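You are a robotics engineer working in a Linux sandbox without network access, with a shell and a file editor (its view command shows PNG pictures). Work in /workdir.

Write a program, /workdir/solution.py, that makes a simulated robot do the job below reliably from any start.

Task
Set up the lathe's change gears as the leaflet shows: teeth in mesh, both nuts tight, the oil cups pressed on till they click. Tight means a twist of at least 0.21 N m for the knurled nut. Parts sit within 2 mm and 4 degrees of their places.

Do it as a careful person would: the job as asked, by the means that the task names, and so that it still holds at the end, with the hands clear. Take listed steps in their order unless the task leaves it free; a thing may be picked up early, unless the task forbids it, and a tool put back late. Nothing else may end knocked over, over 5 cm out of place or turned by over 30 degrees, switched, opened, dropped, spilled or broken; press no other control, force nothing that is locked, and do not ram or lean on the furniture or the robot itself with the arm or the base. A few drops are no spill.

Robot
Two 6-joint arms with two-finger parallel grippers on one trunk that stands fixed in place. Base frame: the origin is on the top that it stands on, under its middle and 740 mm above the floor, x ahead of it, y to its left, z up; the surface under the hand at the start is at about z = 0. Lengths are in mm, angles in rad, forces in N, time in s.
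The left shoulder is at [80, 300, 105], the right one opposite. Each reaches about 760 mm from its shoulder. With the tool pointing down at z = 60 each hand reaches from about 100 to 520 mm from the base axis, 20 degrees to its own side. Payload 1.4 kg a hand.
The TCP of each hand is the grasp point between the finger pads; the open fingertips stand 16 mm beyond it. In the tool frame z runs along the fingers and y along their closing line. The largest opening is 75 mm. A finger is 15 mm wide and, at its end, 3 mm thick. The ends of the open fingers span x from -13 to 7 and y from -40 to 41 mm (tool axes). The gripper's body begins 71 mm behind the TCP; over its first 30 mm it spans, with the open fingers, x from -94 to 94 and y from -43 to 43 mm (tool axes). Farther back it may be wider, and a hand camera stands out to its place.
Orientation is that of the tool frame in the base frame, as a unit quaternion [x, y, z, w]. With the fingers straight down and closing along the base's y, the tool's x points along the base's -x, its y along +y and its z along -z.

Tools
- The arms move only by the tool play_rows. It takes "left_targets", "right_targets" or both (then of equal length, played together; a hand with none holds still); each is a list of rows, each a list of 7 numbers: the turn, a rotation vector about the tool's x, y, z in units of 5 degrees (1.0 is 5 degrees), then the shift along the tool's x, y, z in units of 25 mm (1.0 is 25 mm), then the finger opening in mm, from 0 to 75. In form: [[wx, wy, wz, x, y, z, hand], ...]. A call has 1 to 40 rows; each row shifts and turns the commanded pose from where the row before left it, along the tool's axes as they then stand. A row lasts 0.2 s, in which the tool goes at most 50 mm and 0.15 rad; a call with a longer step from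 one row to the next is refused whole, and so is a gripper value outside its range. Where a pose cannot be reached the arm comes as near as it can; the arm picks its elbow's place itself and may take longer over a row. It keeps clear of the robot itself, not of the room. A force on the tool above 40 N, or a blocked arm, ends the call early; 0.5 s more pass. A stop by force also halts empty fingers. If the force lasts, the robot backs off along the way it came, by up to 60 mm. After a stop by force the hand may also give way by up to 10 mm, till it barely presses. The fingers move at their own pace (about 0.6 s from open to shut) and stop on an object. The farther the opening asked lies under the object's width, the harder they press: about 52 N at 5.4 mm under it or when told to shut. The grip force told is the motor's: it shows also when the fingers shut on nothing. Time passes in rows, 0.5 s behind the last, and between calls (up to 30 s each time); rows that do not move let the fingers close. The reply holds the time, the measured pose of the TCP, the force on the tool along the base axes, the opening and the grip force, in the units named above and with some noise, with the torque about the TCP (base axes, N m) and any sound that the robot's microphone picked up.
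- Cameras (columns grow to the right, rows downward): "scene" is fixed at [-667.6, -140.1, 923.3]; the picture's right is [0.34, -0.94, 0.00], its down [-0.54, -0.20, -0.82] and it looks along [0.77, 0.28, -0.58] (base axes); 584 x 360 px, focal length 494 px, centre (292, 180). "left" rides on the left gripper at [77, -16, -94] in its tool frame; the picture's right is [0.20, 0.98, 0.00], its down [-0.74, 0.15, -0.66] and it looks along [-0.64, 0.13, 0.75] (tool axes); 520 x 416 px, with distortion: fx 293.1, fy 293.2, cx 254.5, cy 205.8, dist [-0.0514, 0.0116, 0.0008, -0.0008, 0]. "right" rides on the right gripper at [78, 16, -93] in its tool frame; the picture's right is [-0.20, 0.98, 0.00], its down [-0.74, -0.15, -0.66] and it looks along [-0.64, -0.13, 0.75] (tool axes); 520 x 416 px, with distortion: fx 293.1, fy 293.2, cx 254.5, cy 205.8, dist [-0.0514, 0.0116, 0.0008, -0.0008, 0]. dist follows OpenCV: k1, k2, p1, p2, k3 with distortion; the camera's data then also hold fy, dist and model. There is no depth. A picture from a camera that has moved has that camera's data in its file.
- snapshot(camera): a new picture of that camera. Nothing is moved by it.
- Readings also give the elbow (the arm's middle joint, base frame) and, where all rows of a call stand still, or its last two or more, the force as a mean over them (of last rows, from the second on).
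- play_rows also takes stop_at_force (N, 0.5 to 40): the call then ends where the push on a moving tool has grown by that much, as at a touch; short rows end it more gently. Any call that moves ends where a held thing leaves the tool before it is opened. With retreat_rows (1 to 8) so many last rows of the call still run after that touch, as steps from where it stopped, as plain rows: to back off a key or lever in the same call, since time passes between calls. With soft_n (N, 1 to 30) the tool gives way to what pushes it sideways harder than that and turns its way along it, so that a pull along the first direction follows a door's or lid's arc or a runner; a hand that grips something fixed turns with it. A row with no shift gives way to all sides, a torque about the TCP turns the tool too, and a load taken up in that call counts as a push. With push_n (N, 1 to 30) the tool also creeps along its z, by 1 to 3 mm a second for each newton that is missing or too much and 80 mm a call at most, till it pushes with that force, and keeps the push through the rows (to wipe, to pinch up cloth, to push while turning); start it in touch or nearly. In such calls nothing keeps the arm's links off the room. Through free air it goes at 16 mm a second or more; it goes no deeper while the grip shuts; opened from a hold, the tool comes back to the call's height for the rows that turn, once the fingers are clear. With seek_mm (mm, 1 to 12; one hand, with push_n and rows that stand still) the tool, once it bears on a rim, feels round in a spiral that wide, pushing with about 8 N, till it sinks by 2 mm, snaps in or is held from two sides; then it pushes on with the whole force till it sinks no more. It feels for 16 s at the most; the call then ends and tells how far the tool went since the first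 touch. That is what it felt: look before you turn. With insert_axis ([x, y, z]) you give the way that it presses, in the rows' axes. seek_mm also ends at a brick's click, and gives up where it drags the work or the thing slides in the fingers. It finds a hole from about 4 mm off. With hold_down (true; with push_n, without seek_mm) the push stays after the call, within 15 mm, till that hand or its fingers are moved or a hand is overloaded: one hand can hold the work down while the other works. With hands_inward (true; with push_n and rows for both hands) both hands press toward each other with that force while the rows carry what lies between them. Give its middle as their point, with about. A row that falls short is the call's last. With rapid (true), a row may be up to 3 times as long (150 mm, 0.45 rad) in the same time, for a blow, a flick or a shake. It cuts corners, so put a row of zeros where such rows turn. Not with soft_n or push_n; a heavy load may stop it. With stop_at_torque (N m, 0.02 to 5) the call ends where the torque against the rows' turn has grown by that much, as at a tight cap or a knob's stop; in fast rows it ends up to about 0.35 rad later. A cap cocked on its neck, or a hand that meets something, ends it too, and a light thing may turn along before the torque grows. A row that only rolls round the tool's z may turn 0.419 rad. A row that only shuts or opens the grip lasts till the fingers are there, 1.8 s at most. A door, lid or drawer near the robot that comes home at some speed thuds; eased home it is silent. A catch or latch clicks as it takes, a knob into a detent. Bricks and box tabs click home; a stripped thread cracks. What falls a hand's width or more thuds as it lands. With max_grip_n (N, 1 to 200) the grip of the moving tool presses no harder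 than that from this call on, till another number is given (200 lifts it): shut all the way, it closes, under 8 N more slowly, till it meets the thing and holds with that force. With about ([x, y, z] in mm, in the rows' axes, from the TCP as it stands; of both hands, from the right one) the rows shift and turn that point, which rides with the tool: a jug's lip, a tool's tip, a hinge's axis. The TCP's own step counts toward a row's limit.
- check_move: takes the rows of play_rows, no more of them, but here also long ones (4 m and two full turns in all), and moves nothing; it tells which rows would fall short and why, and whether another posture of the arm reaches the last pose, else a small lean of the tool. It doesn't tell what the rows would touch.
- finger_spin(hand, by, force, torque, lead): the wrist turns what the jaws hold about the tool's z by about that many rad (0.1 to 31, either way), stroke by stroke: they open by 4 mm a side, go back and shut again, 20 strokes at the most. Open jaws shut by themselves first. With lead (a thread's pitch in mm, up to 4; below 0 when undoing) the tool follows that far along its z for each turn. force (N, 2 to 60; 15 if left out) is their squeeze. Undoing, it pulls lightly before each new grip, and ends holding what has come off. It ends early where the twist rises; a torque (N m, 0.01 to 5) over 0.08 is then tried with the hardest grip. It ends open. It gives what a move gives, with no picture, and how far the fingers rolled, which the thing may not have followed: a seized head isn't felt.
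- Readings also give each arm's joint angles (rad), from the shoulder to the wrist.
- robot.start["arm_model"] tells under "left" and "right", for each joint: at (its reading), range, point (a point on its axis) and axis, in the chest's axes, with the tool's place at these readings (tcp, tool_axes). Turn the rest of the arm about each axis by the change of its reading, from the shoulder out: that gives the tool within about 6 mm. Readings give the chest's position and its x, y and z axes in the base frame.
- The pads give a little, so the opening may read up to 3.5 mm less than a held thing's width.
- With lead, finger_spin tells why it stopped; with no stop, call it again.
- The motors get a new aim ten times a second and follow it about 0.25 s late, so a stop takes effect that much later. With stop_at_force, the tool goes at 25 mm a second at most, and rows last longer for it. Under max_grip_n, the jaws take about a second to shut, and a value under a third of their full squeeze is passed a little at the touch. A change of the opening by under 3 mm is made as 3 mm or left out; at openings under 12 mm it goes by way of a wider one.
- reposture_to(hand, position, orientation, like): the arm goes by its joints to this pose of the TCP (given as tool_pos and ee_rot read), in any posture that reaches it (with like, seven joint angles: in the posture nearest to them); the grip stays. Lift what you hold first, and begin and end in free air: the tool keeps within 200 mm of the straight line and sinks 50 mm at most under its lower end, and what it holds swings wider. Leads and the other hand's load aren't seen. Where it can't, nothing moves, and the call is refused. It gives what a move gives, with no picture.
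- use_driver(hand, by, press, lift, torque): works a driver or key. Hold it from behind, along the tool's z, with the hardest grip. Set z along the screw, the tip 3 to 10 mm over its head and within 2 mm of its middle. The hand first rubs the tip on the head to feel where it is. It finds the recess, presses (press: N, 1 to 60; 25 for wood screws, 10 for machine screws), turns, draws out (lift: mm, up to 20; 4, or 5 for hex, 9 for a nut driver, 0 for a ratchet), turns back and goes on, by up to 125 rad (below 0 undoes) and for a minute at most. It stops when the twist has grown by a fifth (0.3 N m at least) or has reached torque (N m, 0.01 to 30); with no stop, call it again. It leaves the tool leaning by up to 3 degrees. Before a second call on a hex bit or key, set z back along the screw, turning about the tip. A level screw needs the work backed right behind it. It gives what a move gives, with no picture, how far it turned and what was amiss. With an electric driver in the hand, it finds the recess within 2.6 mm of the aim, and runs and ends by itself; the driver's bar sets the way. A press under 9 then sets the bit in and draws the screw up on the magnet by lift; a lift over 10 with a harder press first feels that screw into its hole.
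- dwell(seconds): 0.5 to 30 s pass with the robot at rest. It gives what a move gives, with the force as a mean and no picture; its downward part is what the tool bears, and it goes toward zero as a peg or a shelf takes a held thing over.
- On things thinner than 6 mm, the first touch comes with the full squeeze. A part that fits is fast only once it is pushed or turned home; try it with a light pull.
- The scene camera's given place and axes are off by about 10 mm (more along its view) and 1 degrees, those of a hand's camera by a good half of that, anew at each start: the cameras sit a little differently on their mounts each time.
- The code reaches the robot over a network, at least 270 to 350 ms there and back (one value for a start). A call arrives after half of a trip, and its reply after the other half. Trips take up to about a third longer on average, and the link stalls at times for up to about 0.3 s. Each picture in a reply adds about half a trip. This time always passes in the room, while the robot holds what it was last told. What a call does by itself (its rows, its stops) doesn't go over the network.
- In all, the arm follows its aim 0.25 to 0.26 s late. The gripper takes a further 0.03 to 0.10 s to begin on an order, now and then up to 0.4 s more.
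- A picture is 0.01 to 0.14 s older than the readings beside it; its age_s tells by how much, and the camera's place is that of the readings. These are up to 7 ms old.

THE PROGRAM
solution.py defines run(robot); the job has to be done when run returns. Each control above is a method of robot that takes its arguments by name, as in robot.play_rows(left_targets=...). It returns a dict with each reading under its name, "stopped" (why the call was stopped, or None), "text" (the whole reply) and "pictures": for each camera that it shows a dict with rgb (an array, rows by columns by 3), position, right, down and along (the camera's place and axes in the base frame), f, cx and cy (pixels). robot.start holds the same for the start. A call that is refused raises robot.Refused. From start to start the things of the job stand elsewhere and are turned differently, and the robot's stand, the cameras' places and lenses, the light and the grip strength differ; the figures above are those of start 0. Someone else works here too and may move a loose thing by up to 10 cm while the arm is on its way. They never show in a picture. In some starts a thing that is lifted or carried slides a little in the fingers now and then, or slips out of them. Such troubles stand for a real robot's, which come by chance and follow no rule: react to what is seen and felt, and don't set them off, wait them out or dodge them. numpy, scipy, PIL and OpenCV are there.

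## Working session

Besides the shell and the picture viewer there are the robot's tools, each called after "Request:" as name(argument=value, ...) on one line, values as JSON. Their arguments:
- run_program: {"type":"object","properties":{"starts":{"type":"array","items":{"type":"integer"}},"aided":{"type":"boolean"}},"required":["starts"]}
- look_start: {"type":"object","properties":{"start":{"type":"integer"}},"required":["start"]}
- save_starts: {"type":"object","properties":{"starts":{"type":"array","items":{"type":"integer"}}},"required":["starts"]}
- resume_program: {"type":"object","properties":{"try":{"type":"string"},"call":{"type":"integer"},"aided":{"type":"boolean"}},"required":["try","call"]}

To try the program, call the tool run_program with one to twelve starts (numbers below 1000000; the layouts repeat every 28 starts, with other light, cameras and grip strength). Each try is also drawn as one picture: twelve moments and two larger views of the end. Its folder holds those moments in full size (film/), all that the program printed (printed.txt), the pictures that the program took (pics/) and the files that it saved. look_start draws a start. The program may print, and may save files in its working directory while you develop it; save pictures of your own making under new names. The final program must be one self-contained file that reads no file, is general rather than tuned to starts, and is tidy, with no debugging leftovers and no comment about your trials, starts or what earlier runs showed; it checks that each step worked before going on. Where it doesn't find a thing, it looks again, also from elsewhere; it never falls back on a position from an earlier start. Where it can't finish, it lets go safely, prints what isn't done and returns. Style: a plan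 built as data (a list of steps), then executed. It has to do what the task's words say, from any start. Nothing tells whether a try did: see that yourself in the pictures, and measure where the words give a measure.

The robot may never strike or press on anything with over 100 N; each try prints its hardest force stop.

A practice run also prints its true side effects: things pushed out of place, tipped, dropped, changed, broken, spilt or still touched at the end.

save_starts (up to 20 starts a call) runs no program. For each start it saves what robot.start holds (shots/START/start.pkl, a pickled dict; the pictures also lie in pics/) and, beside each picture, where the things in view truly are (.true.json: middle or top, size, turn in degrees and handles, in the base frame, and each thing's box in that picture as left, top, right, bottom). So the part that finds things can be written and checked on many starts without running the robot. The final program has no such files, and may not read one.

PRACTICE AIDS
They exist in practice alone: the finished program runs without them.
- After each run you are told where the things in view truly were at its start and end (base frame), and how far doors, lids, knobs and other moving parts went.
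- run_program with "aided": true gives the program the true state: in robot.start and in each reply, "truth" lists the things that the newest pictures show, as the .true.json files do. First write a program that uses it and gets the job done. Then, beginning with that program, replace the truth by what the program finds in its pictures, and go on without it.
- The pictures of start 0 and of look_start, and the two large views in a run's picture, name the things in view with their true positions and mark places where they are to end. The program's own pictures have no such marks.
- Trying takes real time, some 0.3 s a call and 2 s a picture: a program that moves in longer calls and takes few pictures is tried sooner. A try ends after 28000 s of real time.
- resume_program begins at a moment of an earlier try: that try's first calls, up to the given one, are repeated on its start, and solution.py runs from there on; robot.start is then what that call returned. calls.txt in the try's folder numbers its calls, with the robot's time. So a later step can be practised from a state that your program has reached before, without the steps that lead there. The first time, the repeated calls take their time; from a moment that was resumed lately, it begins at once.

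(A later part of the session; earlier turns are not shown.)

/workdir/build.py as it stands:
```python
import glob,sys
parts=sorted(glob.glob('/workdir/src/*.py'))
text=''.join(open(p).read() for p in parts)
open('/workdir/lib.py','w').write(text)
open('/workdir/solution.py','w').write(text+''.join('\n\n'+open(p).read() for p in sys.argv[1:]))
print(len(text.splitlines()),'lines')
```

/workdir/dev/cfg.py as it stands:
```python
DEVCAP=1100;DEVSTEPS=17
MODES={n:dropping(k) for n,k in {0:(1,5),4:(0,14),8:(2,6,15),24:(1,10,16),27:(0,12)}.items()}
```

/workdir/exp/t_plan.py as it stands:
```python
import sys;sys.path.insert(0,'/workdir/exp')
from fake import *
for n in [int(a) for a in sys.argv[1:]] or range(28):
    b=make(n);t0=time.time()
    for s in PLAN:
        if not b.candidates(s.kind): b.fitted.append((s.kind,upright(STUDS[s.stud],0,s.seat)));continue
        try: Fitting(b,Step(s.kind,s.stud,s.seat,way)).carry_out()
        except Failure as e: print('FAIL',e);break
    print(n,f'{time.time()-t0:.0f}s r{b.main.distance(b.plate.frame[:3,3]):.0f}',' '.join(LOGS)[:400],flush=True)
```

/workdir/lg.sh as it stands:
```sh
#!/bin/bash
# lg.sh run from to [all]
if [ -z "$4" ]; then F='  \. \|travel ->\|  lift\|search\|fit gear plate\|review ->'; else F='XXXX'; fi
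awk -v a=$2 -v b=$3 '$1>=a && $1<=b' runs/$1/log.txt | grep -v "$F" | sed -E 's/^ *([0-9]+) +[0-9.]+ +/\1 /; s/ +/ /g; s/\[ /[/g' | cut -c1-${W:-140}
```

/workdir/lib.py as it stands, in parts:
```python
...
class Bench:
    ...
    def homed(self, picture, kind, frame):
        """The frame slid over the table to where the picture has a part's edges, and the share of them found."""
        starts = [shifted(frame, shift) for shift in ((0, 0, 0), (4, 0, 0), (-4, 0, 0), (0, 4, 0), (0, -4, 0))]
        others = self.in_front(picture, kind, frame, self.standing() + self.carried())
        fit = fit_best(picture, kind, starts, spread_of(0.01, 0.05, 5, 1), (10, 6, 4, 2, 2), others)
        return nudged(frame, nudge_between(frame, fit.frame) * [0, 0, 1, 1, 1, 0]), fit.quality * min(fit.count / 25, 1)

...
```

```bash
cd /workdir
echo "DEVCAP=1100;DEVSTEPS=17" > dev/cfg.py; (OMP_NUM_THREADS=1 timeout 560 python exp/t_plan.py $(seq 0 13) > /tmp/p1.txt 2>&1 &  OMP_NUM_THREADS=1 timeout 560 python exp/t_plan.py $(seq 14 27) > /tmp/p2.txt 2>&1; wait); cut -c1-200 /tmp/p1.txt /tmp/p2.txt
```

```text
0 8s r338 stee:t0.47r552 spac:Ht0.7r340 STAND(-0.70/0.70) fibe:t0.35r544 oil :t0.35r546
1 7s r349 bush:t0.8r641 STAND(-0.80/0.80) fibe:t0.35r518 knur:t-0.05r114 oil :t0.47r252
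2 6s r340 bush:t0.47r539 iron:Ht0.22r228 STAND(-0.22/0.22) spac:t0.47r524 bras:t0.47r555
3 6s r344 stee:t0.6r583 STAND(-0.60/0.60) spac:Ht0.22r200 STAND(-0.22/0.22) fibe:t0.6r605 STAND(-0.60/0.60)
4 6s r271 spac:Ht0.47r206 STAND(-0.47/0.47) bras:t0.35r523
5 5s r344 bush:t0.47r542 bush:t0.6r595 STAND(-0.60/0.60) fibe:t0.7r632 STAND(-0.70/0.70)
6 6s r350 bush:t0.35r521 spac:Ht0.6r330 STAND(-0.60/0.60) fibe:t0.8r650 STAND(-0.80/0.80)
7 5s r344 bush:t0.47r546 fibe:t0.6r584 STAND(-0.60/0.60)
8 6s r349 bush:t0.47r567 stee:t0.35r538 spac:Ht0.22r280 STAND(-0.22/0.22)
9 5s r360 spac:t0.35r538 wash:t0.35r527 knur:t0.6r594 STAND(-0.60/0.60)
10 7s r331 bush:t0.6r596 STAND(-0.60/0.60) stee:t0.35r519 spac:Ht0.22r218 STAND(-0.22/0.22) knur:t-0.05s14r377
11 9s r250 spac:Ht0.22r190 STAND(-0.22/0.22) spac:t0.6r495 STAND(-0.60/0.60) fibe:t0.35r538 oil :t-0.05r113
12 6s r319 bush:t0.6r576 STAND(-0.60/0.60) bush:t-0.05r118 fibe:t0.8r644 STAND(-0.80/0.80) oil :t0.35r530
13 6s r326 bush:t-0.05r402 bush:Ht0.22r150 STAND(-0.22/0.22) iron:t0.35r510
14 6s r337 fibe:t0.7r621 STAND(-0.70/0.70) oil :t0.47r569
15 8s r339 bush:t0.47r542 spac:Ht0.22r241 STAND(-0.22/0.22) fibe:t0.6r579 STAND(-0.60/0.60) knur:t-0.5r95 STAND(0.50/-0.50) oil :t0.35r516
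16 11s r327 iron:Ht0.22r174 STAND(-0.22/0.22) iron:t0.1r342 spac:Ht0.6r220 STAND(-0.60/0.60) wash:t0.35r473 knur:t0.47r274 oil :t0.1r213
17 11s r265 bush:t0.35r521 iron:Ht0.22r242 STAND(-0.22/0.22) iron:t-0.05r420 spac:t0.6r240 STAND(-0.60/0.60)
18 6s r333 bras:t0.7r624 STAND(-0.70/0.70) fibe:t0.47r551 knur:t-0.5r94 STAND(0.50/-0.50)
19 4s r355 stee:t0.7r628 STAND(-0.70/0.70) iron:t0.35r519 fibe:t0.35r515
20 5s r201 spac:t0.1r279 bras:t0.47r578 brasarc1.6 fibe:t0.35r536
21 6s r342 bush:t0.35r500 bush:t0.47r536 stee:t0.47r546 fibe:t0.87r665 STAND(-0.87/0.87) oil :t0.1r123
22 6s r333 stee:t0.87r642 STAND(-0.87/0.87) iron:Ht0.22r268 STAND(-0.22/0.22) bras:t0.6r594 STAND(-0.60/0.60) fibe:t0.35r538
23 6s r323 bush:t0.35r505 stee:t0.8r655 STAND(-0.80/0.80) bras:t0.35r544 knur:Ht0.22r261 STAND(-0.22/0.22)
24 6s r309 bush:t0.35r501 iron:Ht0.22r221 STAND(-0.22/0.22) fibe:t0.6r585 STAND(-0.60/0.60)
25 4s r330 fibe:t0.35r541 knur:t0.35r522
26 6s r328 bush:t0.35r510 fibe:t0.8r644 STAND(-0.80/0.80) knur:Ht0.22r226 STAND(-0.22/0.22) oil :t-0.2r101 STAND(0.20/-0.20)
27 4s r343 bush:t0.7r619 STAND(-0.70/0.70) oil :t0.47r566
```

```bash
cd /workdir && python build.py dev/common.py dev/t4.py dev/cfg.py && cp -r src bak/src_049
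```

```text
2350 lines
```

Request:
run_program(starts=[9,13,16,17,26,27,21,23,25,10,15,18], aided=true)

```text
start 9: the program ran to its end; ended at 1293 s after 584 calls; force stops 0; side effects: none; picture: runs/049_start9/film.png
truly, at the start (base frame, mm): gear plate middle [402.0, -187.0, 53.0], turned -44.0 degrees; flanged bushing middle [165.0, -75.0, 26.0], turned -136.0 degrees; flanged bushing middle [168.0, 2.0, 26.0], turned 84.0 degrees; flanged bushing middle [88.0, 38.0, 26.0], turned -131.0 degrees; small steel gear middle [362.0, -333.0, 12.0], turned -122.0 degrees; large iron gear middle [558.0, -309.0, 14.0], turned -42.0 degrees; small brass gear middle [236.0, -31.0, 12.0], turned 17.0 degrees; large fiber gear middle [323.0, 59.0, 12.0], turned -51.0 degrees; spacer middle [588.0, -403.0, 12.0], turned 130.0 degrees; spacer middle [441.0, -406.0, 12.0], turned -107.0 degrees; tie bar middle [451.0, -97.0, 19.0], turned -43.0 degrees; thick washer middle [541.0, -175.0, 17.0], turned -45.0 degrees; thick washer middle [580.0, -215.0, 17.0], turned -45.0 degrees; knurled nut middle [522.0, -424.0, 7.0], turned 151.0 degrees; knurled nut middle [600.0, -548.0, 7.0], turned 58.0 degrees; oil cup middle [320.0, -396.0, 9.0], turned -37.0 degrees
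truly, at the end (base frame, mm): gear plate middle [402.0, -186.0, 53.0], turned -44.0 degrees; small steel gear middle [351.0, -138.0, 33.0], turned -86.0 degrees; large iron gear middle [397.0, -181.0, 35.0], turned -20.0 degrees; small brass gear middle [396.0, -181.0, 57.0], turned -24.0 degrees; large fiber gear middle [443.0, -225.0, 57.0], turned -94.0 degrees; spacer middle [443.0, -225.0, 33.0], turned 156.0 degrees; spacer middle [351.0, -138.0, 57.0], turned -64.0 degrees; tie bar middle [396.0, -181.0, 74.0], turned -44.0 degrees; thick washer middle [442.0, -225.0, 80.0], turned -138.0 degrees; thick washer middle [350.0, -138.0, 80.0], turned -95.0 degrees; knurled nut middle [351.0, -138.0, 89.0], turned -169.0 degrees; knurled nut middle [442.0, -225.0, 89.0], turned 115.0 degrees; oil cup middle [351.0, -138.0, 106.0], turned 13.0 degrees; oil cup middle [442.0, -225.0, 106.0], turned 54.0 degrees; oil cup middle [397.0, -181.0, 92.0], turned -89.0 degrees; gear blanks carton middle [269.0, 410.0, 50.0], turned -40.0 degrees
337 Trouble with the washer: the washer sticks 5 mm above its seat.
537 Trouble with the oil cup: the oil cup slid in the fingers.
584 All done.

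start 13: the program ran to its end; ended at 1244 s after 565 calls; force stops 0; side effects: none; picture: runs/049_start13/film.png
truly, at the start (base frame, mm): gear plate middle [336.0, -126.0, 53.0], turned -47.0 degrees; flanged bushing middle [26.0, 101.0, 26.0], turned -80.0 degrees; flanged bushing middle [214.0, -197.0, 26.0], turned 121.0 degrees; flanged bushing middle [154.0, 183.0, 26.0], turned -26.0 degrees; small steel gear middle [186.0, -128.0, 12.0], turned -131.0 degrees; large iron gear middle [567.0, -246.0, 14.0], turned 31.0 degrees; small brass gear middle [101.0, -87.0, 12.0], turned 61.0 degrees; large fiber gear middle [191.0, 18.0, 12.0], turned -63.0 degrees; spacer middle [447.0, -234.0, 12.0], turned -126.0 degrees; spacer middle [485.0, -416.0, 12.0], turned -11.0 degrees; tie bar middle [380.0, -16.0, 19.0], turned -45.0 degrees; thick washer middle [469.0, -104.0, 17.0], turned -45.0 degrees; thick washer middle [506.0, -152.0, 17.0], turned -48.0 degrees; knurled nut middle [236.0, -299.0, 7.0], turned 18.0 degrees; oil cup middle [97.0, 75.0, 9.0], turned -180.0 degrees; oil cup middle [433.0, -329.0, 9.0], turned 66.0 degrees
truly, at the end (base frame, mm): gear plate middle [336.0, -126.0, 53.0], turned -47.0 degrees; flanged bushing middle [375.0, -166.0, 44.0], turned -50.0 degrees; small steel gear middle [288.0, -74.0, 33.0], turned -167.0 degrees; large iron gear middle [332.0, -120.0, 35.0], turned 79.0 degrees; small brass gear middle [331.0, -120.0, 57.0], turned 84.0 degrees; large fiber gear middle [375.0, -165.0, 57.0], turned -108.0 degrees; spacer middle [287.0, -74.0, 57.0], turned 19.0 degrees; tie bar middle [331.0, -120.0, 74.0], turned -47.0 degrees; thick washer middle [374.0, -166.0, 80.0], turned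 -112.0 degrees; knurled nut middle [288.0, -74.0, 89.0], turned 68.0 degrees; knurled nut middle [374.0, -166.0, 89.0], turned 56.0 degrees; oil cup middle [374.0, -166.0, 106.0], turned 119.0 degrees; oil cup middle [331.0, -120.0, 92.0], turned 105.0 degrees; oil cup middle [288.0, -74.0, 106.0], turned -160.0 degrees; gear blanks carton middle [198.0, 481.0, 50.0], turned -40.0 degrees
347 Trouble with the washer: the washer sticks 5 mm above its seat.
383 Trouble with the knurled nut: the knurled nut slid in the fingers.
565 All done.

start 16: the program ran to its end; ended at 1182 s after 535 calls; force stops 0; side effects: none; picture: runs/049_start16/film.png
truly, at the start (base frame, mm): gear plate middle [255.0, 38.0, 53.0], turned -131.0 degrees; flanged bushing middle [362.0, 223.0, 26.0], turned -173.0 degrees; flanged bushing middle [265.0, 378.0, 26.0], turned 170.0 degrees; flanged bushing middle [549.0, 238.0, 26.0], turned 81.0 degrees; small steel gear middle [287.0, 278.0, 12.0], turned 116.0 degrees; large iron gear middle [-40.0, -158.0, 14.0], turned 27.0 degrees; small brass gear middle [509.0, 287.0, 12.0], turned 116.0 degrees; large fiber gear middle [459.0, 143.0, 12.0], turned 138.0 degrees; spacer middle [13.0, -85.0, 12.0], turned -155.0 degrees; spacer middle [89.0, -123.0, 12.0], turned 101.0 degrees; tie bar middle [331.0, -24.0, 19.0], turned -138.0 degrees; thick washer middle [252.0, -122.0, 17.0], turned -135.0 degrees; thick washer middle [205.0, -150.0, 17.0], turned -135.0 degrees; knurled nut middle [104.0, 30.0, 7.0], turned 66.0 degrees; knurled nut middle [121.0, 153.0, 7.0], turned -132.0 degrees; oil cup middle [47.0, 88.0, 9.0], turned 114.0 degrees
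truly, at the end (base frame, mm): gear plate middle [256.0, 38.0, 53.0], turned -131.0 degrees; small steel gear middle [302.0, 91.0, 33.0], turned 90.0 degrees; large iron gear middle [260.0, 44.0, 35.0], turned -21.0 degrees; small brass gear middle [260.0, 45.0, 57.0], turned -26.0 degrees; large fiber gear middle [220.0, -4.0, 57.0], turned 97.0 degrees; spacer middle [302.0, 91.0, 57.0], turned 148.0 degrees; tie bar middle [260.0, 44.0, 74.0], turned -131.0 degrees; thick washer middle [219.0, -4.0, 80.0], turned 158.0 degrees; thick washer middle [302.0, 92.0, 80.0], turned -71.0 degrees; knurled nut middle [219.0, -4.0, 89.0], turned -168.0 degrees; knurled nut middle [302.0, 92.0, 89.0], turned -109.0 degrees; oil cup middle [219.0, -4.0, 106.0], turned -117.0 degrees; oil cup middle [302.0, 92.0, 106.0], turned -160.0 degrees; oil cup middle [260.0, 44.0, 92.0], turned 58.0 degrees; gear grease tin middle [127.0, -552.0, 43.0], turned -135.0 degrees; leaflet middle [490.0, -137.0, 133.0], turned -129.0 degrees
535 All done.

start 17: the program ran to its end; ended at 980 s after 496 calls; force stops 0; side effects: none; picture: runs/049_start17/film.png
truly, at the start (base frame, mm): gear plate middle [239.0, 104.0, 53.0], turned -135.0 degrees; flanged bushing middle [298.0, 281.0, 26.0], turned 160.0 degrees; flanged bushing middle [195.0, 243.0, 26.0], turned 42.0 degrees; flanged bushing middle [567.0, 181.0, 26.0], turned -99.0 degrees; small steel gear middle [311.0, 409.0, 12.0], turned -85.0 degrees; large iron gear middle [-89.0, -109.0, 14.0], turned -91.0 degrees; small brass gear middle [507.0, 348.0, 12.0], turned -141.0 degrees; large fiber gear middle [418.0, 227.0, 12.0], turned -19.0 degrees; spacer middle [112.0, -104.0, 12.0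], turned 78.0 degrees; spacer middle [56.0, 60.0, 12.0], turned -29.0 degrees; tie bar middle [337.0, 39.0, 19.0], turned -130.0 degrees; thick washer middle [250.0, -45.0, 17.0], turned -135.0 degrees; knurled nut middle [139.0, -7.0, 7.0], turned 159.0 degrees; knurled nut middle [96.0, 102.0, 7.0], turned 168.0 degrees; oil cup middle [17.0, 171.0, 9.0], turned 105.0 degrees; oil cup middle [446.0, 100.0, 9.0], turned 59.0 degrees
truly, at the end (base frame, mm): gear plate middle [239.0, 104.0, 53.0], turned -135.0 degrees; small steel gear middle [289.0, 154.0, 33.0], turned -140.0 degrees; large iron gear middle [244.0, 110.0, 35.0], turned -43.0 degrees; small brass gear middle [244.0, 110.0, 61.0], turned 173.0 degrees; large fiber gear middle [200.0, 65.0, 57.0], turned -68.0 degrees; spacer middle [288.0, 154.0, 57.0], turned 67.0 degrees; tie bar middle [243.0, 110.0, 77.0], turned -135.0 degrees; thick washer middle [250.0, -45.0, 17.0], turned -135.0 degrees; knurled nut middle [146.0, 15.0, 7.0], turned 153.0 degrees; knurled nut middle [96.0, 102.0, 7.0], turned 168.0 degrees; oil cup middle [17.0, 171.0, 9.0], turned 105.0 degrees; oil cup middle [446.0, 100.0, 9.0], turned 59.0 degrees; oil cup middle [138.0, 204.0, 9.0], turned 29.0 degrees; gear grease tin middle [127.0, -481.0, 43.0], turned -135.0 degrees; leaflet middle [474.0, -106.0, 133.0], turned -139.0 degrees
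42 Trouble with the bushing: stopped in row 3 (left hand): the held thing left the tool; the commanded pose is now the measured one.
107 Trouble with the bushing: the bushing slid in the fingers.
137 Trouble with the steel gear: stopped in row 3 (left hand): the held thing left the tool; the commanded pose is now the measured one.
286 Trouble with the brass gear: stopped in row 5 (left hand): the held thing left the tool; the commanded pose is now the measured one.
344 Trouble with the tie bar: the tie bar sticks 3 mm above its seat.
399 Trouble with the tie bar: the tie bar sticks 4 mm above its seat.
420 Trouble with the tie bar: stopped in row 4 (left hand): the held thing left the tool; the commanded pose is now the measured one.
465 Trouble with the tie bar: stopped in row 6 (left hand): the held thing left the tool; the commanded pose is now the measured one.
494 Giving up: the tie bar could not be fitted on stud B.
496 Not done: tie bar on B, washer on A, washer on C, knurled nut on A, knurled nut on C, oil cup on A, oil cup on B, oil cup on C

start 26: the program ran to its end; ended at 1241 s after 574 calls; force stops 0; side effects: none; picture: runs/049_start26/film.png
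truly, at the start (base frame, mm): gear plate middle [354.0, 155.0, 53.0], turned -139.0 degrees; flanged bushing middle [468.0, 288.0, 26.0], turned -104.0 degrees; flanged bushing middle [522.0, 461.0, 26.0], turned -20.0 degrees; flanged bushing middle [515.0, 530.0, 26.0], turned -109.0 degrees; small steel gear middle [426.0, 354.0, 12.0], turned 132.0 degrees; large iron gear middle [223.0, 3.0, 14.0], turned -148.0 degrees; small brass gear middle [544.0, 379.0, 12.0], turned 51.0 degrees; large fiber gear middle [704.0, 298.0, 12.0], turned 18.0 degrees; spacer middle [140.0, 97.0, 12.0], turned 160.0 degrees; spacer middle [289.0, -81.0, 12.0], turned 169.0 degrees; tie bar middle [479.0, 115.0, 19.0], turned -135.0 degrees; thick washer middle [391.0, 26.0, 17.0], turned -135.0 degrees; thick washer middle [351.0, -14.0, 17.0], turned -135.0 degrees; knurled nut middle [230.0, -152.0, 7.0], turned 49.0 degrees; oil cup middle [349.0, 416.0, 9.0], turned -69.0 degrees; oil cup middle [140.0, 239.0, 9.0], turned 130.0 degrees
truly, at the end (base frame, mm): gear plate middle [354.0, 155.0, 53.0], turned -139.0 degrees; small steel gear middle [408.0, 201.0, 33.0], turned 87.0 degrees; large iron gear middle [360.0, 159.0, 35.0], turned -96.0 degrees; small brass gear middle [360.0, 159.0, 57.0], turned 88.0 degrees; large fiber gear middle [312.0, 119.0, 57.0], turned -13.0 degrees; spacer middle [408.0, 201.0, 57.0], turned -167.0 degrees; tie bar middle [360.0, 160.0, 74.0], turned -140.0 degrees; thick washer middle [407.0, 201.0, 80.0], turned -78.0 degrees; thick washer middle [312.0, 119.0, 80.0], turned -74.0 degrees; knurled nut middle [408.0, 201.0, 89.0], turned 97.0 degrees; knurled nut middle [312.0, 118.0, 89.0], turned 5.0 degrees; oil cup middle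 [408.0, 201.0, 106.0], turned -108.0 degrees; oil cup middle [312.0, 118.0, 106.0], turned 83.0 degrees; oil cup middle [360.0, 160.0, 92.0], turned -40.0 degrees; gear grease tin middle [269.0, -410.0, 43.0], turned -135.0 degrees
574 All done.

start 27: the program ran to its end; ended at 974 s after 529 calls; force stops 0; side effects: none; picture: runs/049_start27/film.png
truly, at the start (base frame, mm): gear plate middle [379.0, 174.0, 53.0], turned -137.0 degrees; flanged bushing middle [345.0, 465.0, 26.0], turned 66.0 degrees; flanged bushing middle [441.0, 497.0, 26.0], turned -171.0 degrees; flanged bushing middle [673.0, 390.0, 26.0], turned -43.0 degrees; small steel gear middle [257.0, 279.0, 12.0], turned 150.0 degrees; large iron gear middle [244.0, -30.0, 14.0], turned 28.0 degrees; small brass gear middle [233.0, 365.0, 12.0], turned -91.0 degrees; large fiber gear middle [560.0, 266.0, 12.0], turned 82.0 degrees; spacer middle [144.0, 39.0, 12.0], turned -119.0 degrees; spacer middle [193.0, 104.0, 12.0], turned 91.0 degrees; tie bar middle [478.0, 109.0, 19.0], turned -132.0 degrees; thick washer middle [351.0, -14.0, 17.0], turned -135.0 degrees; knurled nut middle [313.0, 346.0, 7.0], turned 67.0 degrees; knurled nut middle [171.0, 173.0, 7.0], turned 45.0 degrees; oil cup middle [360.0, 312.0, 9.0], turned 85.0 degrees; oil cup middle [609.0, 438.0, 9.0], turned 106.0 degrees
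truly, at the end (base frame, mm): gear plate middle [192.0, 111.0, 65.0], turned -95.0 degrees; flanged bushing middle [190.0, 118.0, 56.0], turned 40.0 degrees; flanged bushing middle [195.0, 181.0, 55.0], turned -103.0 degrees; small steel gear middle [193.0, 181.0, 45.0], turned 167.0 degrees; large iron gear middle [239.0, -43.0, 14.0], turned 38.0 degrees; small brass gear middle [233.0, 365.0, 12.0], turned -91.0 degrees; large fiber gear middle [560.0, 266.0, 12.0], turned 82.0 degrees; tie bar middle [478.0, 109.0, 19.0], turned -132.0 degrees; thick washer middle [386.0, 29.0, 17.0], turned -132.0 degrees; thick washer middle [351.0, -14.0, 17.0], turned -135.0 degrees; knurled nut middle [313.0, 346.0, 7.0], turned 67.0 degrees; oil cup middle [360.0, 312.0, 9.0], turned 85.0 degrees; oil cup middle [609.0, 438.0, 9.0], turned 106.0 degrees; oil cup middle [322.0, 246.0, 9.0], turned -156.0 degrees; gear grease tin middle [269.0, -410.0, 43.0], turned -135.0 degrees
161 Trouble with the steel gear: the fingers missed the steel gear.
164 Trouble with the steel gear: stopped in row 16 (left hand): the held thing left the tool; the commanded pose is now the measured one.
235 Trouble with the steel gear: no steel gear was found.
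307 Trouble with the steel gear: no steel gear was found.
381 Trouble with the steel gear: no steel gear was found.
453 Trouble with the steel gear: no steel gear was found.
527 Trouble with the steel gear: no steel gear was found.
527 Giving up: the steel gear could not be fitted on stud A.
529 Not done: steel gear on A, iron gear on B, spacer on C, spacer on A, brass gear on B, fiber gear on C, tie bar on B, washer on A, washer on C, knurled nut on A, knurled nut on C, oil cup on A, oil cup on B, oil cup on C

start 21: the program ran to its end; ended at 1467 s after 696 calls; force stops 1, the hardest at 42 N; side effects: none; picture: runs/049_start21/film.png
truly, at the start (base frame, mm): gear plate middle [374.0, 163.0, 53.0], turned -140.0 degrees; flanged bushing middle [554.0, 220.0, 26.0], turned 143.0 degrees; flanged bushing middle [593.0, 247.0, 26.0], turned 126.0 degrees; small steel gear middle [591.0, 427.0, 12.0], turned 119.0 degrees; large iron gear middle [205.0, -113.0, 14.0], turned -23.0 degrees; small brass gear middle [438.0, 525.0, 12.0], turned -153.0 degrees; large fiber gear middle [725.0, 309.0, 12.0], turned -47.0 degrees; spacer middle [324.0, 274.0, 12.0], turned -104.0 degrees; spacer middle [317.0, -58.0, 12.0], turned -65.0 degrees; tie bar middle [479.0, 115.0, 19.0], turned -135.0 degrees; thick washer middle [391.0, 26.0, 17.0], turned -135.0 degrees; thick washer middle [351.0, -14.0, 17.0], turned -135.0 degrees; knurled nut middle [225.0, 16.0, 7.0], turned 46.0 degrees; knurled nut middle [210.0, 179.0, 7.0], turned 80.0 degrees; oil cup middle [109.0, 187.0, 9.0], turned 8.0 degrees; oil cup middle [479.0, 413.0, 9.0], turned 15.0 degrees
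truly, at the end (base frame, mm): gear plate middle [375.0, 163.0, 53.0], turned -140.0 degrees; small steel gear middle [430.0, 208.0, 33.0], turned 91.0 degrees; large iron gear middle [381.0, 168.0, 35.0], turned 34.0 degrees; small brass gear middle [381.0, 168.0, 57.0], turned -141.0 degrees; large fiber gear middle [332.0, 128.0, 57.0], turned -78.0 degrees; spacer middle [430.0, 208.0, 57.0], turned -120.0 degrees; tie bar middle [381.0, 168.0, 74.0], turned -141.0 degrees; thick washer middle [429.0, 209.0, 80.0], turned -92.0 degrees; thick washer middle [332.0, 128.0, 80.0], turned -88.0 degrees; knurled nut middle [332.0, 128.0, 89.0], turned 105.0 degrees; knurled nut middle [429.0, 208.0, 89.0], turned 174.0 degrees; oil cup middle [429.0, 208.0, 106.0], turned 41.0 degrees; oil cup middle [332.0, 128.0, 106.0], turned -33.0 degrees; oil cup middle [381.0, 168.0, 92.0], turned 105.0 degrees; gear grease tin middle [269.0, -410.0, 43.0], turned -135.0 degrees
56 Trouble with the bushing: the bushing slid in the fingers.
71 Trouble with the bushing: the bushing slid in the fingers.
131 Trouble with the bushing: the bushing slid in the fingers.
173 Trouble with the steel gear: the steel gear slid in the fingers.
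367 Trouble with the fiber gear: stopped in row 4 (left hand): the force on the tool passed its limit at 42 N (the readings are from after the stop); the commanded pose is now the measured one.
380 Trouble with the fiber gear: the fiber gear could not be lined up with the stud.
608 Trouble with the knurled nut: stopped in row 8 (left hand): the held thing left the tool; the commanded pose is now the measured one.
696 All done.

start 23: the program ran to its end; ended at 1360 s after 614 calls; force stops 0; side effects: none; picture: runs/049_start23/film.png
truly, at the start (base frame, mm): gear plate middle [355.0, 168.0, 53.0], turned -138.0 degrees; flanged bushing middle [266.0, 212.0, 26.0], turned -137.0 degrees; flanged bushing middle [562.0, 242.0, 26.0], turned 73.0 degrees; flanged bushing middle [452.0, 368.0, 26.0], turned 150.0 degrees; small steel gear middle [714.0, 338.0, 12.0], turned 41.0 degrees; large iron gear middle [147.0, 78.0, 14.0], turned 150.0 degrees; small brass gear middle [604.0, 317.0, 12.0], turned 109.0 degrees; large fiber gear middle [408.0, 505.0, 12.0], turned -40.0 degrees; spacer middle [109.0, -119.0, 12.0], turned 88.0 degrees; spacer middle [340.0, -119.0, 12.0], turned -72.0 degrees; tie bar middle [479.0, 115.0, 19.0], turned -135.0 degrees; thick washer middle [390.0, 27.0, 17.0], turned -130.0 degrees; thick washer middle [347.0, -11.0, 17.0], turned -140.0 degrees; knurled nut middle [474.0, 311.0, 7.0], turned 148.0 degrees; knurled nut middle [251.0, -123.0, 7.0], turned 89.0 degrees; oil cup middle [253.0, 286.0, 9.0], turned 70.0 degrees
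truly, at the end (base frame, mm): gear plate middle [355.0, 168.0, 53.0], turned -138.0 degrees; small steel gear middle [408.0, 215.0, 33.0], turned 81.0 degrees; large iron gear middle [361.0, 173.0, 35.0], turned 177.0 degrees; small brass gear middle [361.0, 173.0, 57.0], turned -6.0 degrees; large fiber gear middle [315.0, 131.0, 57.0], turned -105.0 degrees; spacer middle [408.0, 215.0, 57.0], turned -171.0 degrees; tie bar middle [361.0, 173.0, 74.0], turned -138.0 degrees; thick washer middle [407.0, 216.0, 80.0], turned -71.0 degrees; thick washer middle [314.0, 131.0, 80.0], turned -74.0 degrees; knurled nut middle [408.0, 215.0, 89.0], turned 176.0 degrees; knurled nut middle [314.0, 130.0, 89.0], turned 110.0 degrees; oil cup middle [361.0, 173.0, 92.0], turned 35.0 degrees; oil cup middle [408.0, 215.0, 106.0], turned -32.0 degrees; oil cup middle [314.0, 130.0, 106.0], turned -19.0 degrees; gear grease tin middle [269.0, -410.0, 43.0], turned -135.0 degrees
186 Trouble with the steel gear: the fingers missed the steel gear.
198 Trouble with the steel gear: the fingers missed the steel gear.
204 Trouble with the steel gear: the fingers missed the steel gear.
614 All done.

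start 25: the program ran to its end; ended at 1203 s after 522 calls; force stops 0; side effects: none; picture: runs/049_start25/film.png
truly, at the start (base frame, mm): gear plate middle [370.0, 186.0, 53.0], turned -124.0 degrees; flanged bushing middle [271.0, 397.0, 26.0], turned -173.0 degrees; flanged bushing middle [384.0, 362.0, 26.0], turned -4.0 degrees; flanged bushing middle [386.0, 445.0, 26.0], turned -88.0 degrees; small steel gear middle [486.0, 496.0, 12.0], turned -42.0 degrees; large iron gear middle [191.0, 69.0, 14.0], turned -61.0 degrees; small brass gear middle [234.0, 225.0, 12.0], turned -44.0 degrees; large fiber gear middle [601.0, 281.0, 12.0], turned 54.0 degrees; spacer middle [132.0, -74.0, 12.0], turned -35.0 degrees; spacer middle [164.0, -149.0, 12.0], turned 50.0 degrees; tie bar middle [479.0, 118.0, 19.0], turned -135.0 degrees; thick washer middle [391.0, 26.0, 17.0], turned -135.0 degrees; thick washer middle [351.0, -16.0, 17.0], turned -135.0 degrees; knurled nut middle [240.0, -19.0, 7.0], turned -138.0 degrees; knurled nut middle [325.0, -150.0, 7.0], turned -86.0 degrees; oil cup middle [471.0, 294.0, 9.0], turned -149.0 degrees
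truly, at the end (base frame, mm): gear plate middle [370.0, 186.0, 53.0], turned -124.0 degrees; small steel gear middle [409.0, 245.0, 33.0], turned -125.0 degrees; large iron gear middle [374.0, 192.0, 35.0], turned 13.0 degrees; small brass gear middle [374.0, 192.0, 57.0], turned 18.0 degrees; large fiber gear middle [339.0, 140.0, 57.0], turned 31.0 degrees; spacer middle [409.0, 245.0, 57.0], turned 71.0 degrees; tie bar middle [374.0, 192.0, 74.0], turned -124.0 degrees; thick washer middle [409.0, 245.0, 79.0], turned -72.0 degrees; thick washer middle [339.0, 140.0, 80.0], turned -68.0 degrees; knurled nut middle [339.0, 139.0, 89.0], turned 90.0 degrees; knurled nut middle [409.0, 244.0, 88.0], turned -124.0 degrees; oil cup middle [374.0, 192.0, 92.0], turned -166.0 degrees; oil cup middle [339.0, 139.0, 106.0], turned -142.0 degrees; oil cup middle [409.0, 244.0, 106.0], turned 28.0 degrees; gear grease tin middle [269.0, -410.0, 43.0], turned -135.0 degrees
522 All done.

start 10: the program ran to its end; ended at 1397 s after 801 calls; force stops 0; side effects: none; picture: runs/049_start10/film.png
truly, at the start (base frame, mm): gear plate middle [347.0, 134.0, 53.0], turned -133.0 degrees; flanged bushing middle [475.0, 508.0, 26.0], turned 169.0 degrees; flanged bushing middle [655.0, 272.0, 26.0], turned -1.0 degrees; flanged bushing middle [274.0, 344.0, 26.0], turned 85.0 degrees; small steel gear middle [551.0, 467.0, 12.0], turned -34.0 degrees; large iron gear middle [188.0, 218.0, 14.0], turned -28.0 degrees; small brass gear middle [377.0, 468.0, 12.0], turned 69.0 degrees; large fiber gear middle [481.0, 327.0, 12.0], turned 78.0 degrees; spacer middle [254.0, -201.0, 12.0], turned -47.0 degrees; spacer middle [244.0, -28.0, 12.0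], turned 142.0 degrees; tie bar middle [441.0, 82.0, 19.0], turned -137.0 degrees; thick washer middle [367.0, 3.0, 13.0], turned -133.0 degrees; thick washer middle [315.0, -49.0, 17.0], turned -135.0 degrees; knurled nut middle [42.0, -77.0, 7.0], turned 131.0 degrees; knurled nut middle [188.0, -54.0, 7.0], turned 47.0 degrees; oil cup middle [190.0, 84.0, 9.0], turned -161.0 degrees
truly, at the end (base frame, mm): gear plate middle [347.0, 134.0, 53.0], turned -133.0 degrees; small steel gear middle [396.0, 186.0, 33.0], turned -42.0 degrees; large iron gear middle [352.0, 140.0, 35.0], turned -74.0 degrees; small brass gear middle [352.0, 140.0, 57.0], turned -79.0 degrees; large fiber gear middle [309.0, 94.0, 57.0], turned 34.0 degrees; spacer middle [395.0, 185.0, 57.0], turned 58.0 degrees; tie bar middle [352.0, 140.0, 74.0], turned -133.0 degrees; thick washer middle [368.0, -1.0, 19.0], turned 135.0 degrees; thick washer middle [396.0, 186.0, 80.0], turned -67.0 degrees; knurled nut middle [42.0, -77.0, 7.0], turned 131.0 degrees; knurled nut middle [188.0, -54.0, 7.0], turned 47.0 degrees; oil cup middle [190.0, 84.0, 9.0], turned -161.0 degrees; oil cup middle [145.0, 134.0, 9.0], turned 60.0 degrees; oil cup middle [166.0, 48.0, 9.0], turned 160.0 degrees; gear grease tin middle [233.0, -445.0, 43.0], turned -135.0 degrees; leaflet middle [550.0, -90.0, 133.0], turned -132.0 degrees
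365 Trouble with the washer: the part could not be seen well from close by.
413 Trouble with the washer: the part could not be seen well from close by.
426 Trouble with the washer: the fingers missed the washer.
507 Trouble with the washer: no washer was found.
579 Trouble with the washer: no washer was found.
653 Trouble with the washer: no washer was found.
725 Trouble with the washer: no washer was found.
799 Trouble with the washer: no washer was found.
799 Giving up: the washer could not be fitted on stud C.
801 Not done: washer on C, knurled nut on A, knurled nut on C, oil cup on A, oil cup on B, oil cup on C

start 15: the program ran to its end; ended at 1282 s after 630 calls; force stops 0; side effects: none; picture: runs/049_start15/film.png
truly, at the start (base frame, mm): gear plate middle [374.0, 172.0, 53.0], turned -140.0 degrees; flanged bushing middle [231.0, 273.0, 26.0], turned -110.0 degrees; flanged bushing middle [416.0, 349.0, 26.0], turned 152.0 degrees; flanged bushing middle [594.0, 391.0, 26.0], turned -56.0 degrees; small steel gear middle [319.0, 271.0, 12.0], turned 51.0 degrees; large iron gear middle [257.0, 22.0, 14.0], turned -132.0 degrees; small brass gear middle [271.0, 329.0, 12.0], turned 46.0 degrees; large fiber gear middle [639.0, 286.0, 12.0], turned 139.0 degrees; spacer middle [111.0, 56.0, 12.0], turned -125.0 degrees; spacer middle [251.0, -153.0, 12.0], turned -76.0 degrees; tie bar middle [479.0, 115.0, 19.0], turned -135.0 degrees; thick washer middle [391.0, 26.0, 17.0], turned -135.0 degrees; thick washer middle [351.0, -13.0, 17.0], turned -136.0 degrees; knurled nut middle [153.0, 281.0, 7.0], turned 10.0 degrees; knurled nut middle [169.0, 100.0, 7.0], turned 24.0 degrees; oil cup middle [519.0, 65.0, 9.0], turned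 115.0 degrees
truly, at the end (base frame, mm): gear plate middle [374.0, 172.0, 53.0], turned -140.0 degrees; small steel gear middle [429.0, 217.0, 33.0], turned 43.0 degrees; large iron gear middle [380.0, 177.0, 35.0], turned -97.0 degrees; small brass gear middle [380.0, 177.0, 57.0], turned -94.0 degrees; large fiber gear middle [332.0, 136.0, 57.0], turned 113.0 degrees; spacer middle [429.0, 217.0, 57.0], turned -12.0 degrees; tie bar middle [380.0, 177.0, 74.0], turned -141.0 degrees; thick washer middle [429.0, 216.0, 80.0], turned -91.0 degrees; thick washer middle [332.0, 136.0, 80.0], turned -86.0 degrees; knurled nut middle [332.0, 136.0, 89.0], turned 35.0 degrees; knurled nut middle [429.0, 217.0, 89.0], turned 101.0 degrees; oil cup middle [380.0, 177.0, 92.0], turned 121.0 degrees; oil cup middle [332.0, 136.0, 106.0], turned -172.0 degrees; oil cup middle [429.0, 217.0, 106.0], turned 121.0 degrees; gear grease tin middle [269.0, -410.0, 43.0], turned -135.0 degrees; leaflet middle [556.0, -92.0, 133.0], turned -133.0 degrees
102 Trouble with the bushing: the bushing slid in the fingers.
630 All done.

start 18: the program ran to its end; ended at 1220 s after 550 calls; force stops 0; side effects: none; picture: runs/049_start18/film.png
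truly, at the start (base frame, mm): gear plate middle [379.0, 203.0, 53.0], turned -137.0 degrees; flanged bushing middle [481.0, 423.0, 26.0], turned -120.0 degrees; flanged bushing middle [398.0, 497.0, 26.0], turned 4.0 degrees; flanged bushing middle [429.0, 378.0, 26.0], turned -91.0 degrees; small steel gear middle [355.0, 330.0, 12.0], turned 49.0 degrees; large iron gear middle [248.0, 21.0, 14.0], turned -172.0 degrees; small brass gear middle [677.0, 390.0, 12.0], turned -3.0 degrees; large fiber gear middle [609.0, 250.0, 12.0], turned -145.0 degrees; spacer middle [198.0, -56.0, 12.0], turned 143.0 degrees; spacer middle [216.0, 175.0, 12.0], turned -5.0 degrees; tie bar middle [476.0, 115.0, 19.0], turned -138.0 degrees; thick washer middle [391.0, 26.0, 17.0], turned -135.0 degrees; thick washer middle [352.0, -10.0, 17.0], turned -131.0 degrees; knurled nut middle [133.0, -78.0, 7.0], turned -147.0 degrees; knurled nut middle [151.0, 276.0, 7.0], turned 109.0 degrees; oil cup middle [380.0, 419.0, 9.0], turned -146.0 degrees
truly, at the end (base frame, mm): gear plate middle [379.0, 203.0, 53.0], turned -137.0 degrees; small steel gear middle [431.0, 252.0, 33.0], turned 38.0 degrees; large iron gear middle [385.0, 209.0, 35.0], turned -135.0 degrees; small brass gear middle [385.0, 209.0, 57.0], turned -139.0 degrees; large fiber gear middle [340.0, 165.0, 57.0], turned -165.0 degrees; spacer middle [431.0, 251.0, 57.0], turned 10.0 degrees; tie bar middle [384.0, 208.0, 74.0], turned -137.0 degrees; thick washer middle [431.0, 252.0, 80.0], turned -86.0 degrees; thick washer middle [339.0, 166.0, 80.0], turned -79.0 degrees; knurled nut middle [431.0, 252.0, 89.0], turned -22.0 degrees; knurled nut middle [339.0, 165.0, 89.0], turned 122.0 degrees;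 oil cup middle [385.0, 209.0, 92.0], turned -21.0 degrees; oil cup middle [339.0, 165.0, 106.0], turned 133.0 degrees; oil cup middle [431.0, 252.0, 106.0], turned -175.0 degrees; gear grease tin middle [269.0, -410.0, 43.0], turned -135.0 degrees; leaflet middle [553.0, -47.0, 133.0], turned -134.0 degrees
272 Trouble with the tie bar: stopped in row 3 (left hand): the held thing left the tool; the commanded pose is now the measured one.
550 All done.
```

```bash
cd /workdir
W=160 ./lg.sh 049_start27 138 168 a | grep -v "fit gear plate\|travel ->" | head -110
```

```text
138 . 5 l [427.2 222.7 108.3] h-0.01 t-0.22 gap 29.2 F[6.5 -2.1 -0.8] tz -0.03 
139 . 2 l [426.7 222.4 104.9] h-0.01 t-0.21 gap 29.2 F[4.1 -0.4 0.5] tz 0.00 
139 settle -> [0. 0.2 -0.7]
139 line_up -> None h 73.3 xy [-0.1 -0.2] lean 0.2 yaw 1.77 push 0.0
139 lower 
140 . 4 l [426.6 222.5 100.3] h-0.01 t-0.22 gap 29.2 F[5.7 -1.4 1.7] tz 0.00 
140 descend -> [66.3 0. 2.5] h 68.6 xy [-0.3 -0.2] lean 0.2 yaw 1.77 push 0.0
141 . 4 l [426.8 222.4 97.5] h-0.01 t-0.22 gap 29.2 F[2.8 -0.8 7.2] tz -0.02 
141 descend -> [61.6 0.4 2.5] h 65.8 xy [-0.3 -0.1] lean 0.2 yaw 1.77 push 0.39634844147619036
142 . 5 l [426.7 222.3 94.1] h-0.01 t-0.23 gap 29.2 F[0.8 -0.1 13.5] tz -0.01 
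142 descend -> [50.5 2.1 5. ] h 62.7 xy [-0.3 0.1] lean 0.6 yaw 1.77 push 2.0954084814283345
143 . 4 l [426.8 221.9 89.5] h-0.00 t-0.23 gap 29.2 F[0.7 0.1 14.9] tz -0.02 
143 descend -> [49. 6.9 5. ] h 58.7 xy [-0.1 0.6] lean 0.8 yaw 1.77 push 6.944652171966699
144 . 4 l [426.4 222.1 86.1] h-0.01 t-0.23 gap 29.2 F[-1.7 1.5 15.7] tz 0.00 
144 descend -> [46.3 10.8 5. ] h 55.8 xy [0.1 0.3] lean 0.8 yaw 1.77 push 10.844519578021778
145 . 3 l [426.6 221.7 77.8] h-0.00 t-0.22 gap 29.2 F[-1. 0.3 15. ] tz -0.04 
145 descend -> [44.7 14.6 5. ] h 47.9 xy [0.3 0.4] lean 0.3 yaw 1.77 push 14.628927362463157
146 . 3 l [426.7 222.6 67.3] h-0.00 t-0.22 gap 29.2 F[-1. -0.7 15.3] tz 0.00 
146 descend -> [37.2 15.9 5. ] h 37.6 xy [-0.2 -0.3] lean 0.2 yaw 1.77 push 15.93195153161223
147 . 3 l [426.5 221.6 56.6] h-0.01 t-0.22 gap 29.2 F[0.2 0.6 15.9] tz -0.02 
147 descend -> [26.9 16.1 5. ] h 26.9 xy [0.5 0.3] lean 0.1 yaw 1.77 push 16.06466670913756
148 . 3 l [426.8 221.8 50.2] h-0.00 t-0.22 gap 29.2 F[-1.4 0.2 17.4] tz 0.03 
148 descend -> [18.7 16. 5. ] h 20.5 xy [0.2 0.4] lean 0.2 yaw 1.77 push 16.04709161851661
148 lower -> None h 20.5 xy [0.2 0.4] lean 0.2 yaw 1.77 push 16.04709161851661
149 . 2 l [426. 221.7 49. ] h-0.01 t-0.22 gap 29.2 F[-2. 0.1 24.2] tz -0.02 
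149 descend -> [16.5 22. ] h 20.0 xy [0.8 -0.1] lean 0.1 yaw 1.77 push 22.04709161851661
149 let_go 
150 . 1 {'then_open': 44} l [427.1 221.9 52.9] h-0.00 t-0.22 gap 44.0 F[-0.4 0.4 -0.2] tz -0.01 
150 lift 
151 . 5 l [427. 221.9 86.9] h-0.00 t-0.22 gap 44.0 F[-0.4 -0.6 -2.6] tz -0.03 
151 lift 
152 . 7 l [427.3 222.1 140.5] h-0.01 t-0.22 gap 44.0 F[-5.7 1.4 -2.7] tz 0.00 
152 inspect 
153 look 36
153 height_on_stud -> 24.754473646389236
154 . 7 l [411. 211.9 137. ] h0.73 t-0.22 gap 44.0 F[6. -1.7 3.3] tz -0.02 
155 look 37
155 height_on_stud -> 31.981770314986463
156 . 12 l [415.5 237.2 138.2] h-0.72 t-0.22 gap 44.0 F[-5.6 -0.9 -2.9] tz 0.06 
157 look 38
157 height_on_stud -> None
157 inspect -> 31.981770314986463 seat 21.7 err [-2.4 -0.3 0.3]
157 take_again 
158 . 9 l [422.9 223. 97.4] h-0.00 t-0.22 gap 47.0 F[0.4 0.6 1. ] tz -0.07 
158 take_hold 
159 . 6 l [428.4 221.8 65.4] h-0.00 t-0.22 gap 47.0 F[-1.6 1.5 1.2] tz -0.04 
160 . 2 l [427.2 222. 63.2] h-0.00 t-0.22 gap 47.0 F[2.7 -0.8 1.8] tz 0.00 
160 settle -> [0.2 -0. -0.2]
161 . 0 {'then_open': 0, 'max_grip_n': 200} l [426.2 221.8 64.6] h-0.00 t-0.22 gap 17.0 F[2. -0.2 2.2] tz -0.01 
161 take_hold FAILS the fingers missed the steel gear
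161 take_again FAILS the fingers missed the steel gear
161 PRINT Trouble with the steel gear: the fingers missed the steel gear.
161 let_go 
162 . 1 {'then_open': 44} l [426.2 221.7 64.9] h0.00 t-0.22 gap 44.0 F[1.4 0.8 -0.4] tz 0.02 
162 lift 
163 . 5 l [425.6 221.9 99.4] h0.00 t-0.22 gap 44.0 F[0.2 0.7 -3.3] tz 0.00 
163 fetch 
163 approach 
163 search 
164 . 23 l [143.4 158.4 190.2] h-0.01 t-0.20 gap 0.0 F[0.8 0.3 0.6] tz 0.01 stopped in row 16 (left hand): the held thing left the tool; the commanded pose is n
164 travel FAILS stopped in row 16 (left hand): the held thing left the tool; the commanded pose is now the measured one
164 search FAILS stopped in row 16 (left hand): the held thing left the tool; the commanded pose is now the measured one
164 approach FAILS stopped in row 16 (left hand): the held thing left the tool; the commanded pose is now the measured one
164 fetch FAILS stopped in row 16 (left hand): the held thing left the tool; the commanded pose is now the measured one
164 PRINT Trouble with the steel gear: stopped in row 16 (left hand): the held thing left the tool; the commanded pose is now the measured one.
164 fetch 
164 approach 
164 search 
165 . 10 l [-1.6 122.2 153.6] h-0.00 t-0.24 gap 0.0 F[-0.8 0.6 1.7] tz -0.02 
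166 look 39
166 review -> spac(106,5)0.7 spac(127,116)0.4 iron(236,-46)1.2
167 . 13 l [109.5 3.9 153. ] h-0.00 t-0.24 gap 0.0 F[-1.5 3.3 -2.2] tz 0.02 
168 look 40
168 review -> wash(353,-15)1.5 spac(106,4)1.3 iron(240,-44)1.5
```

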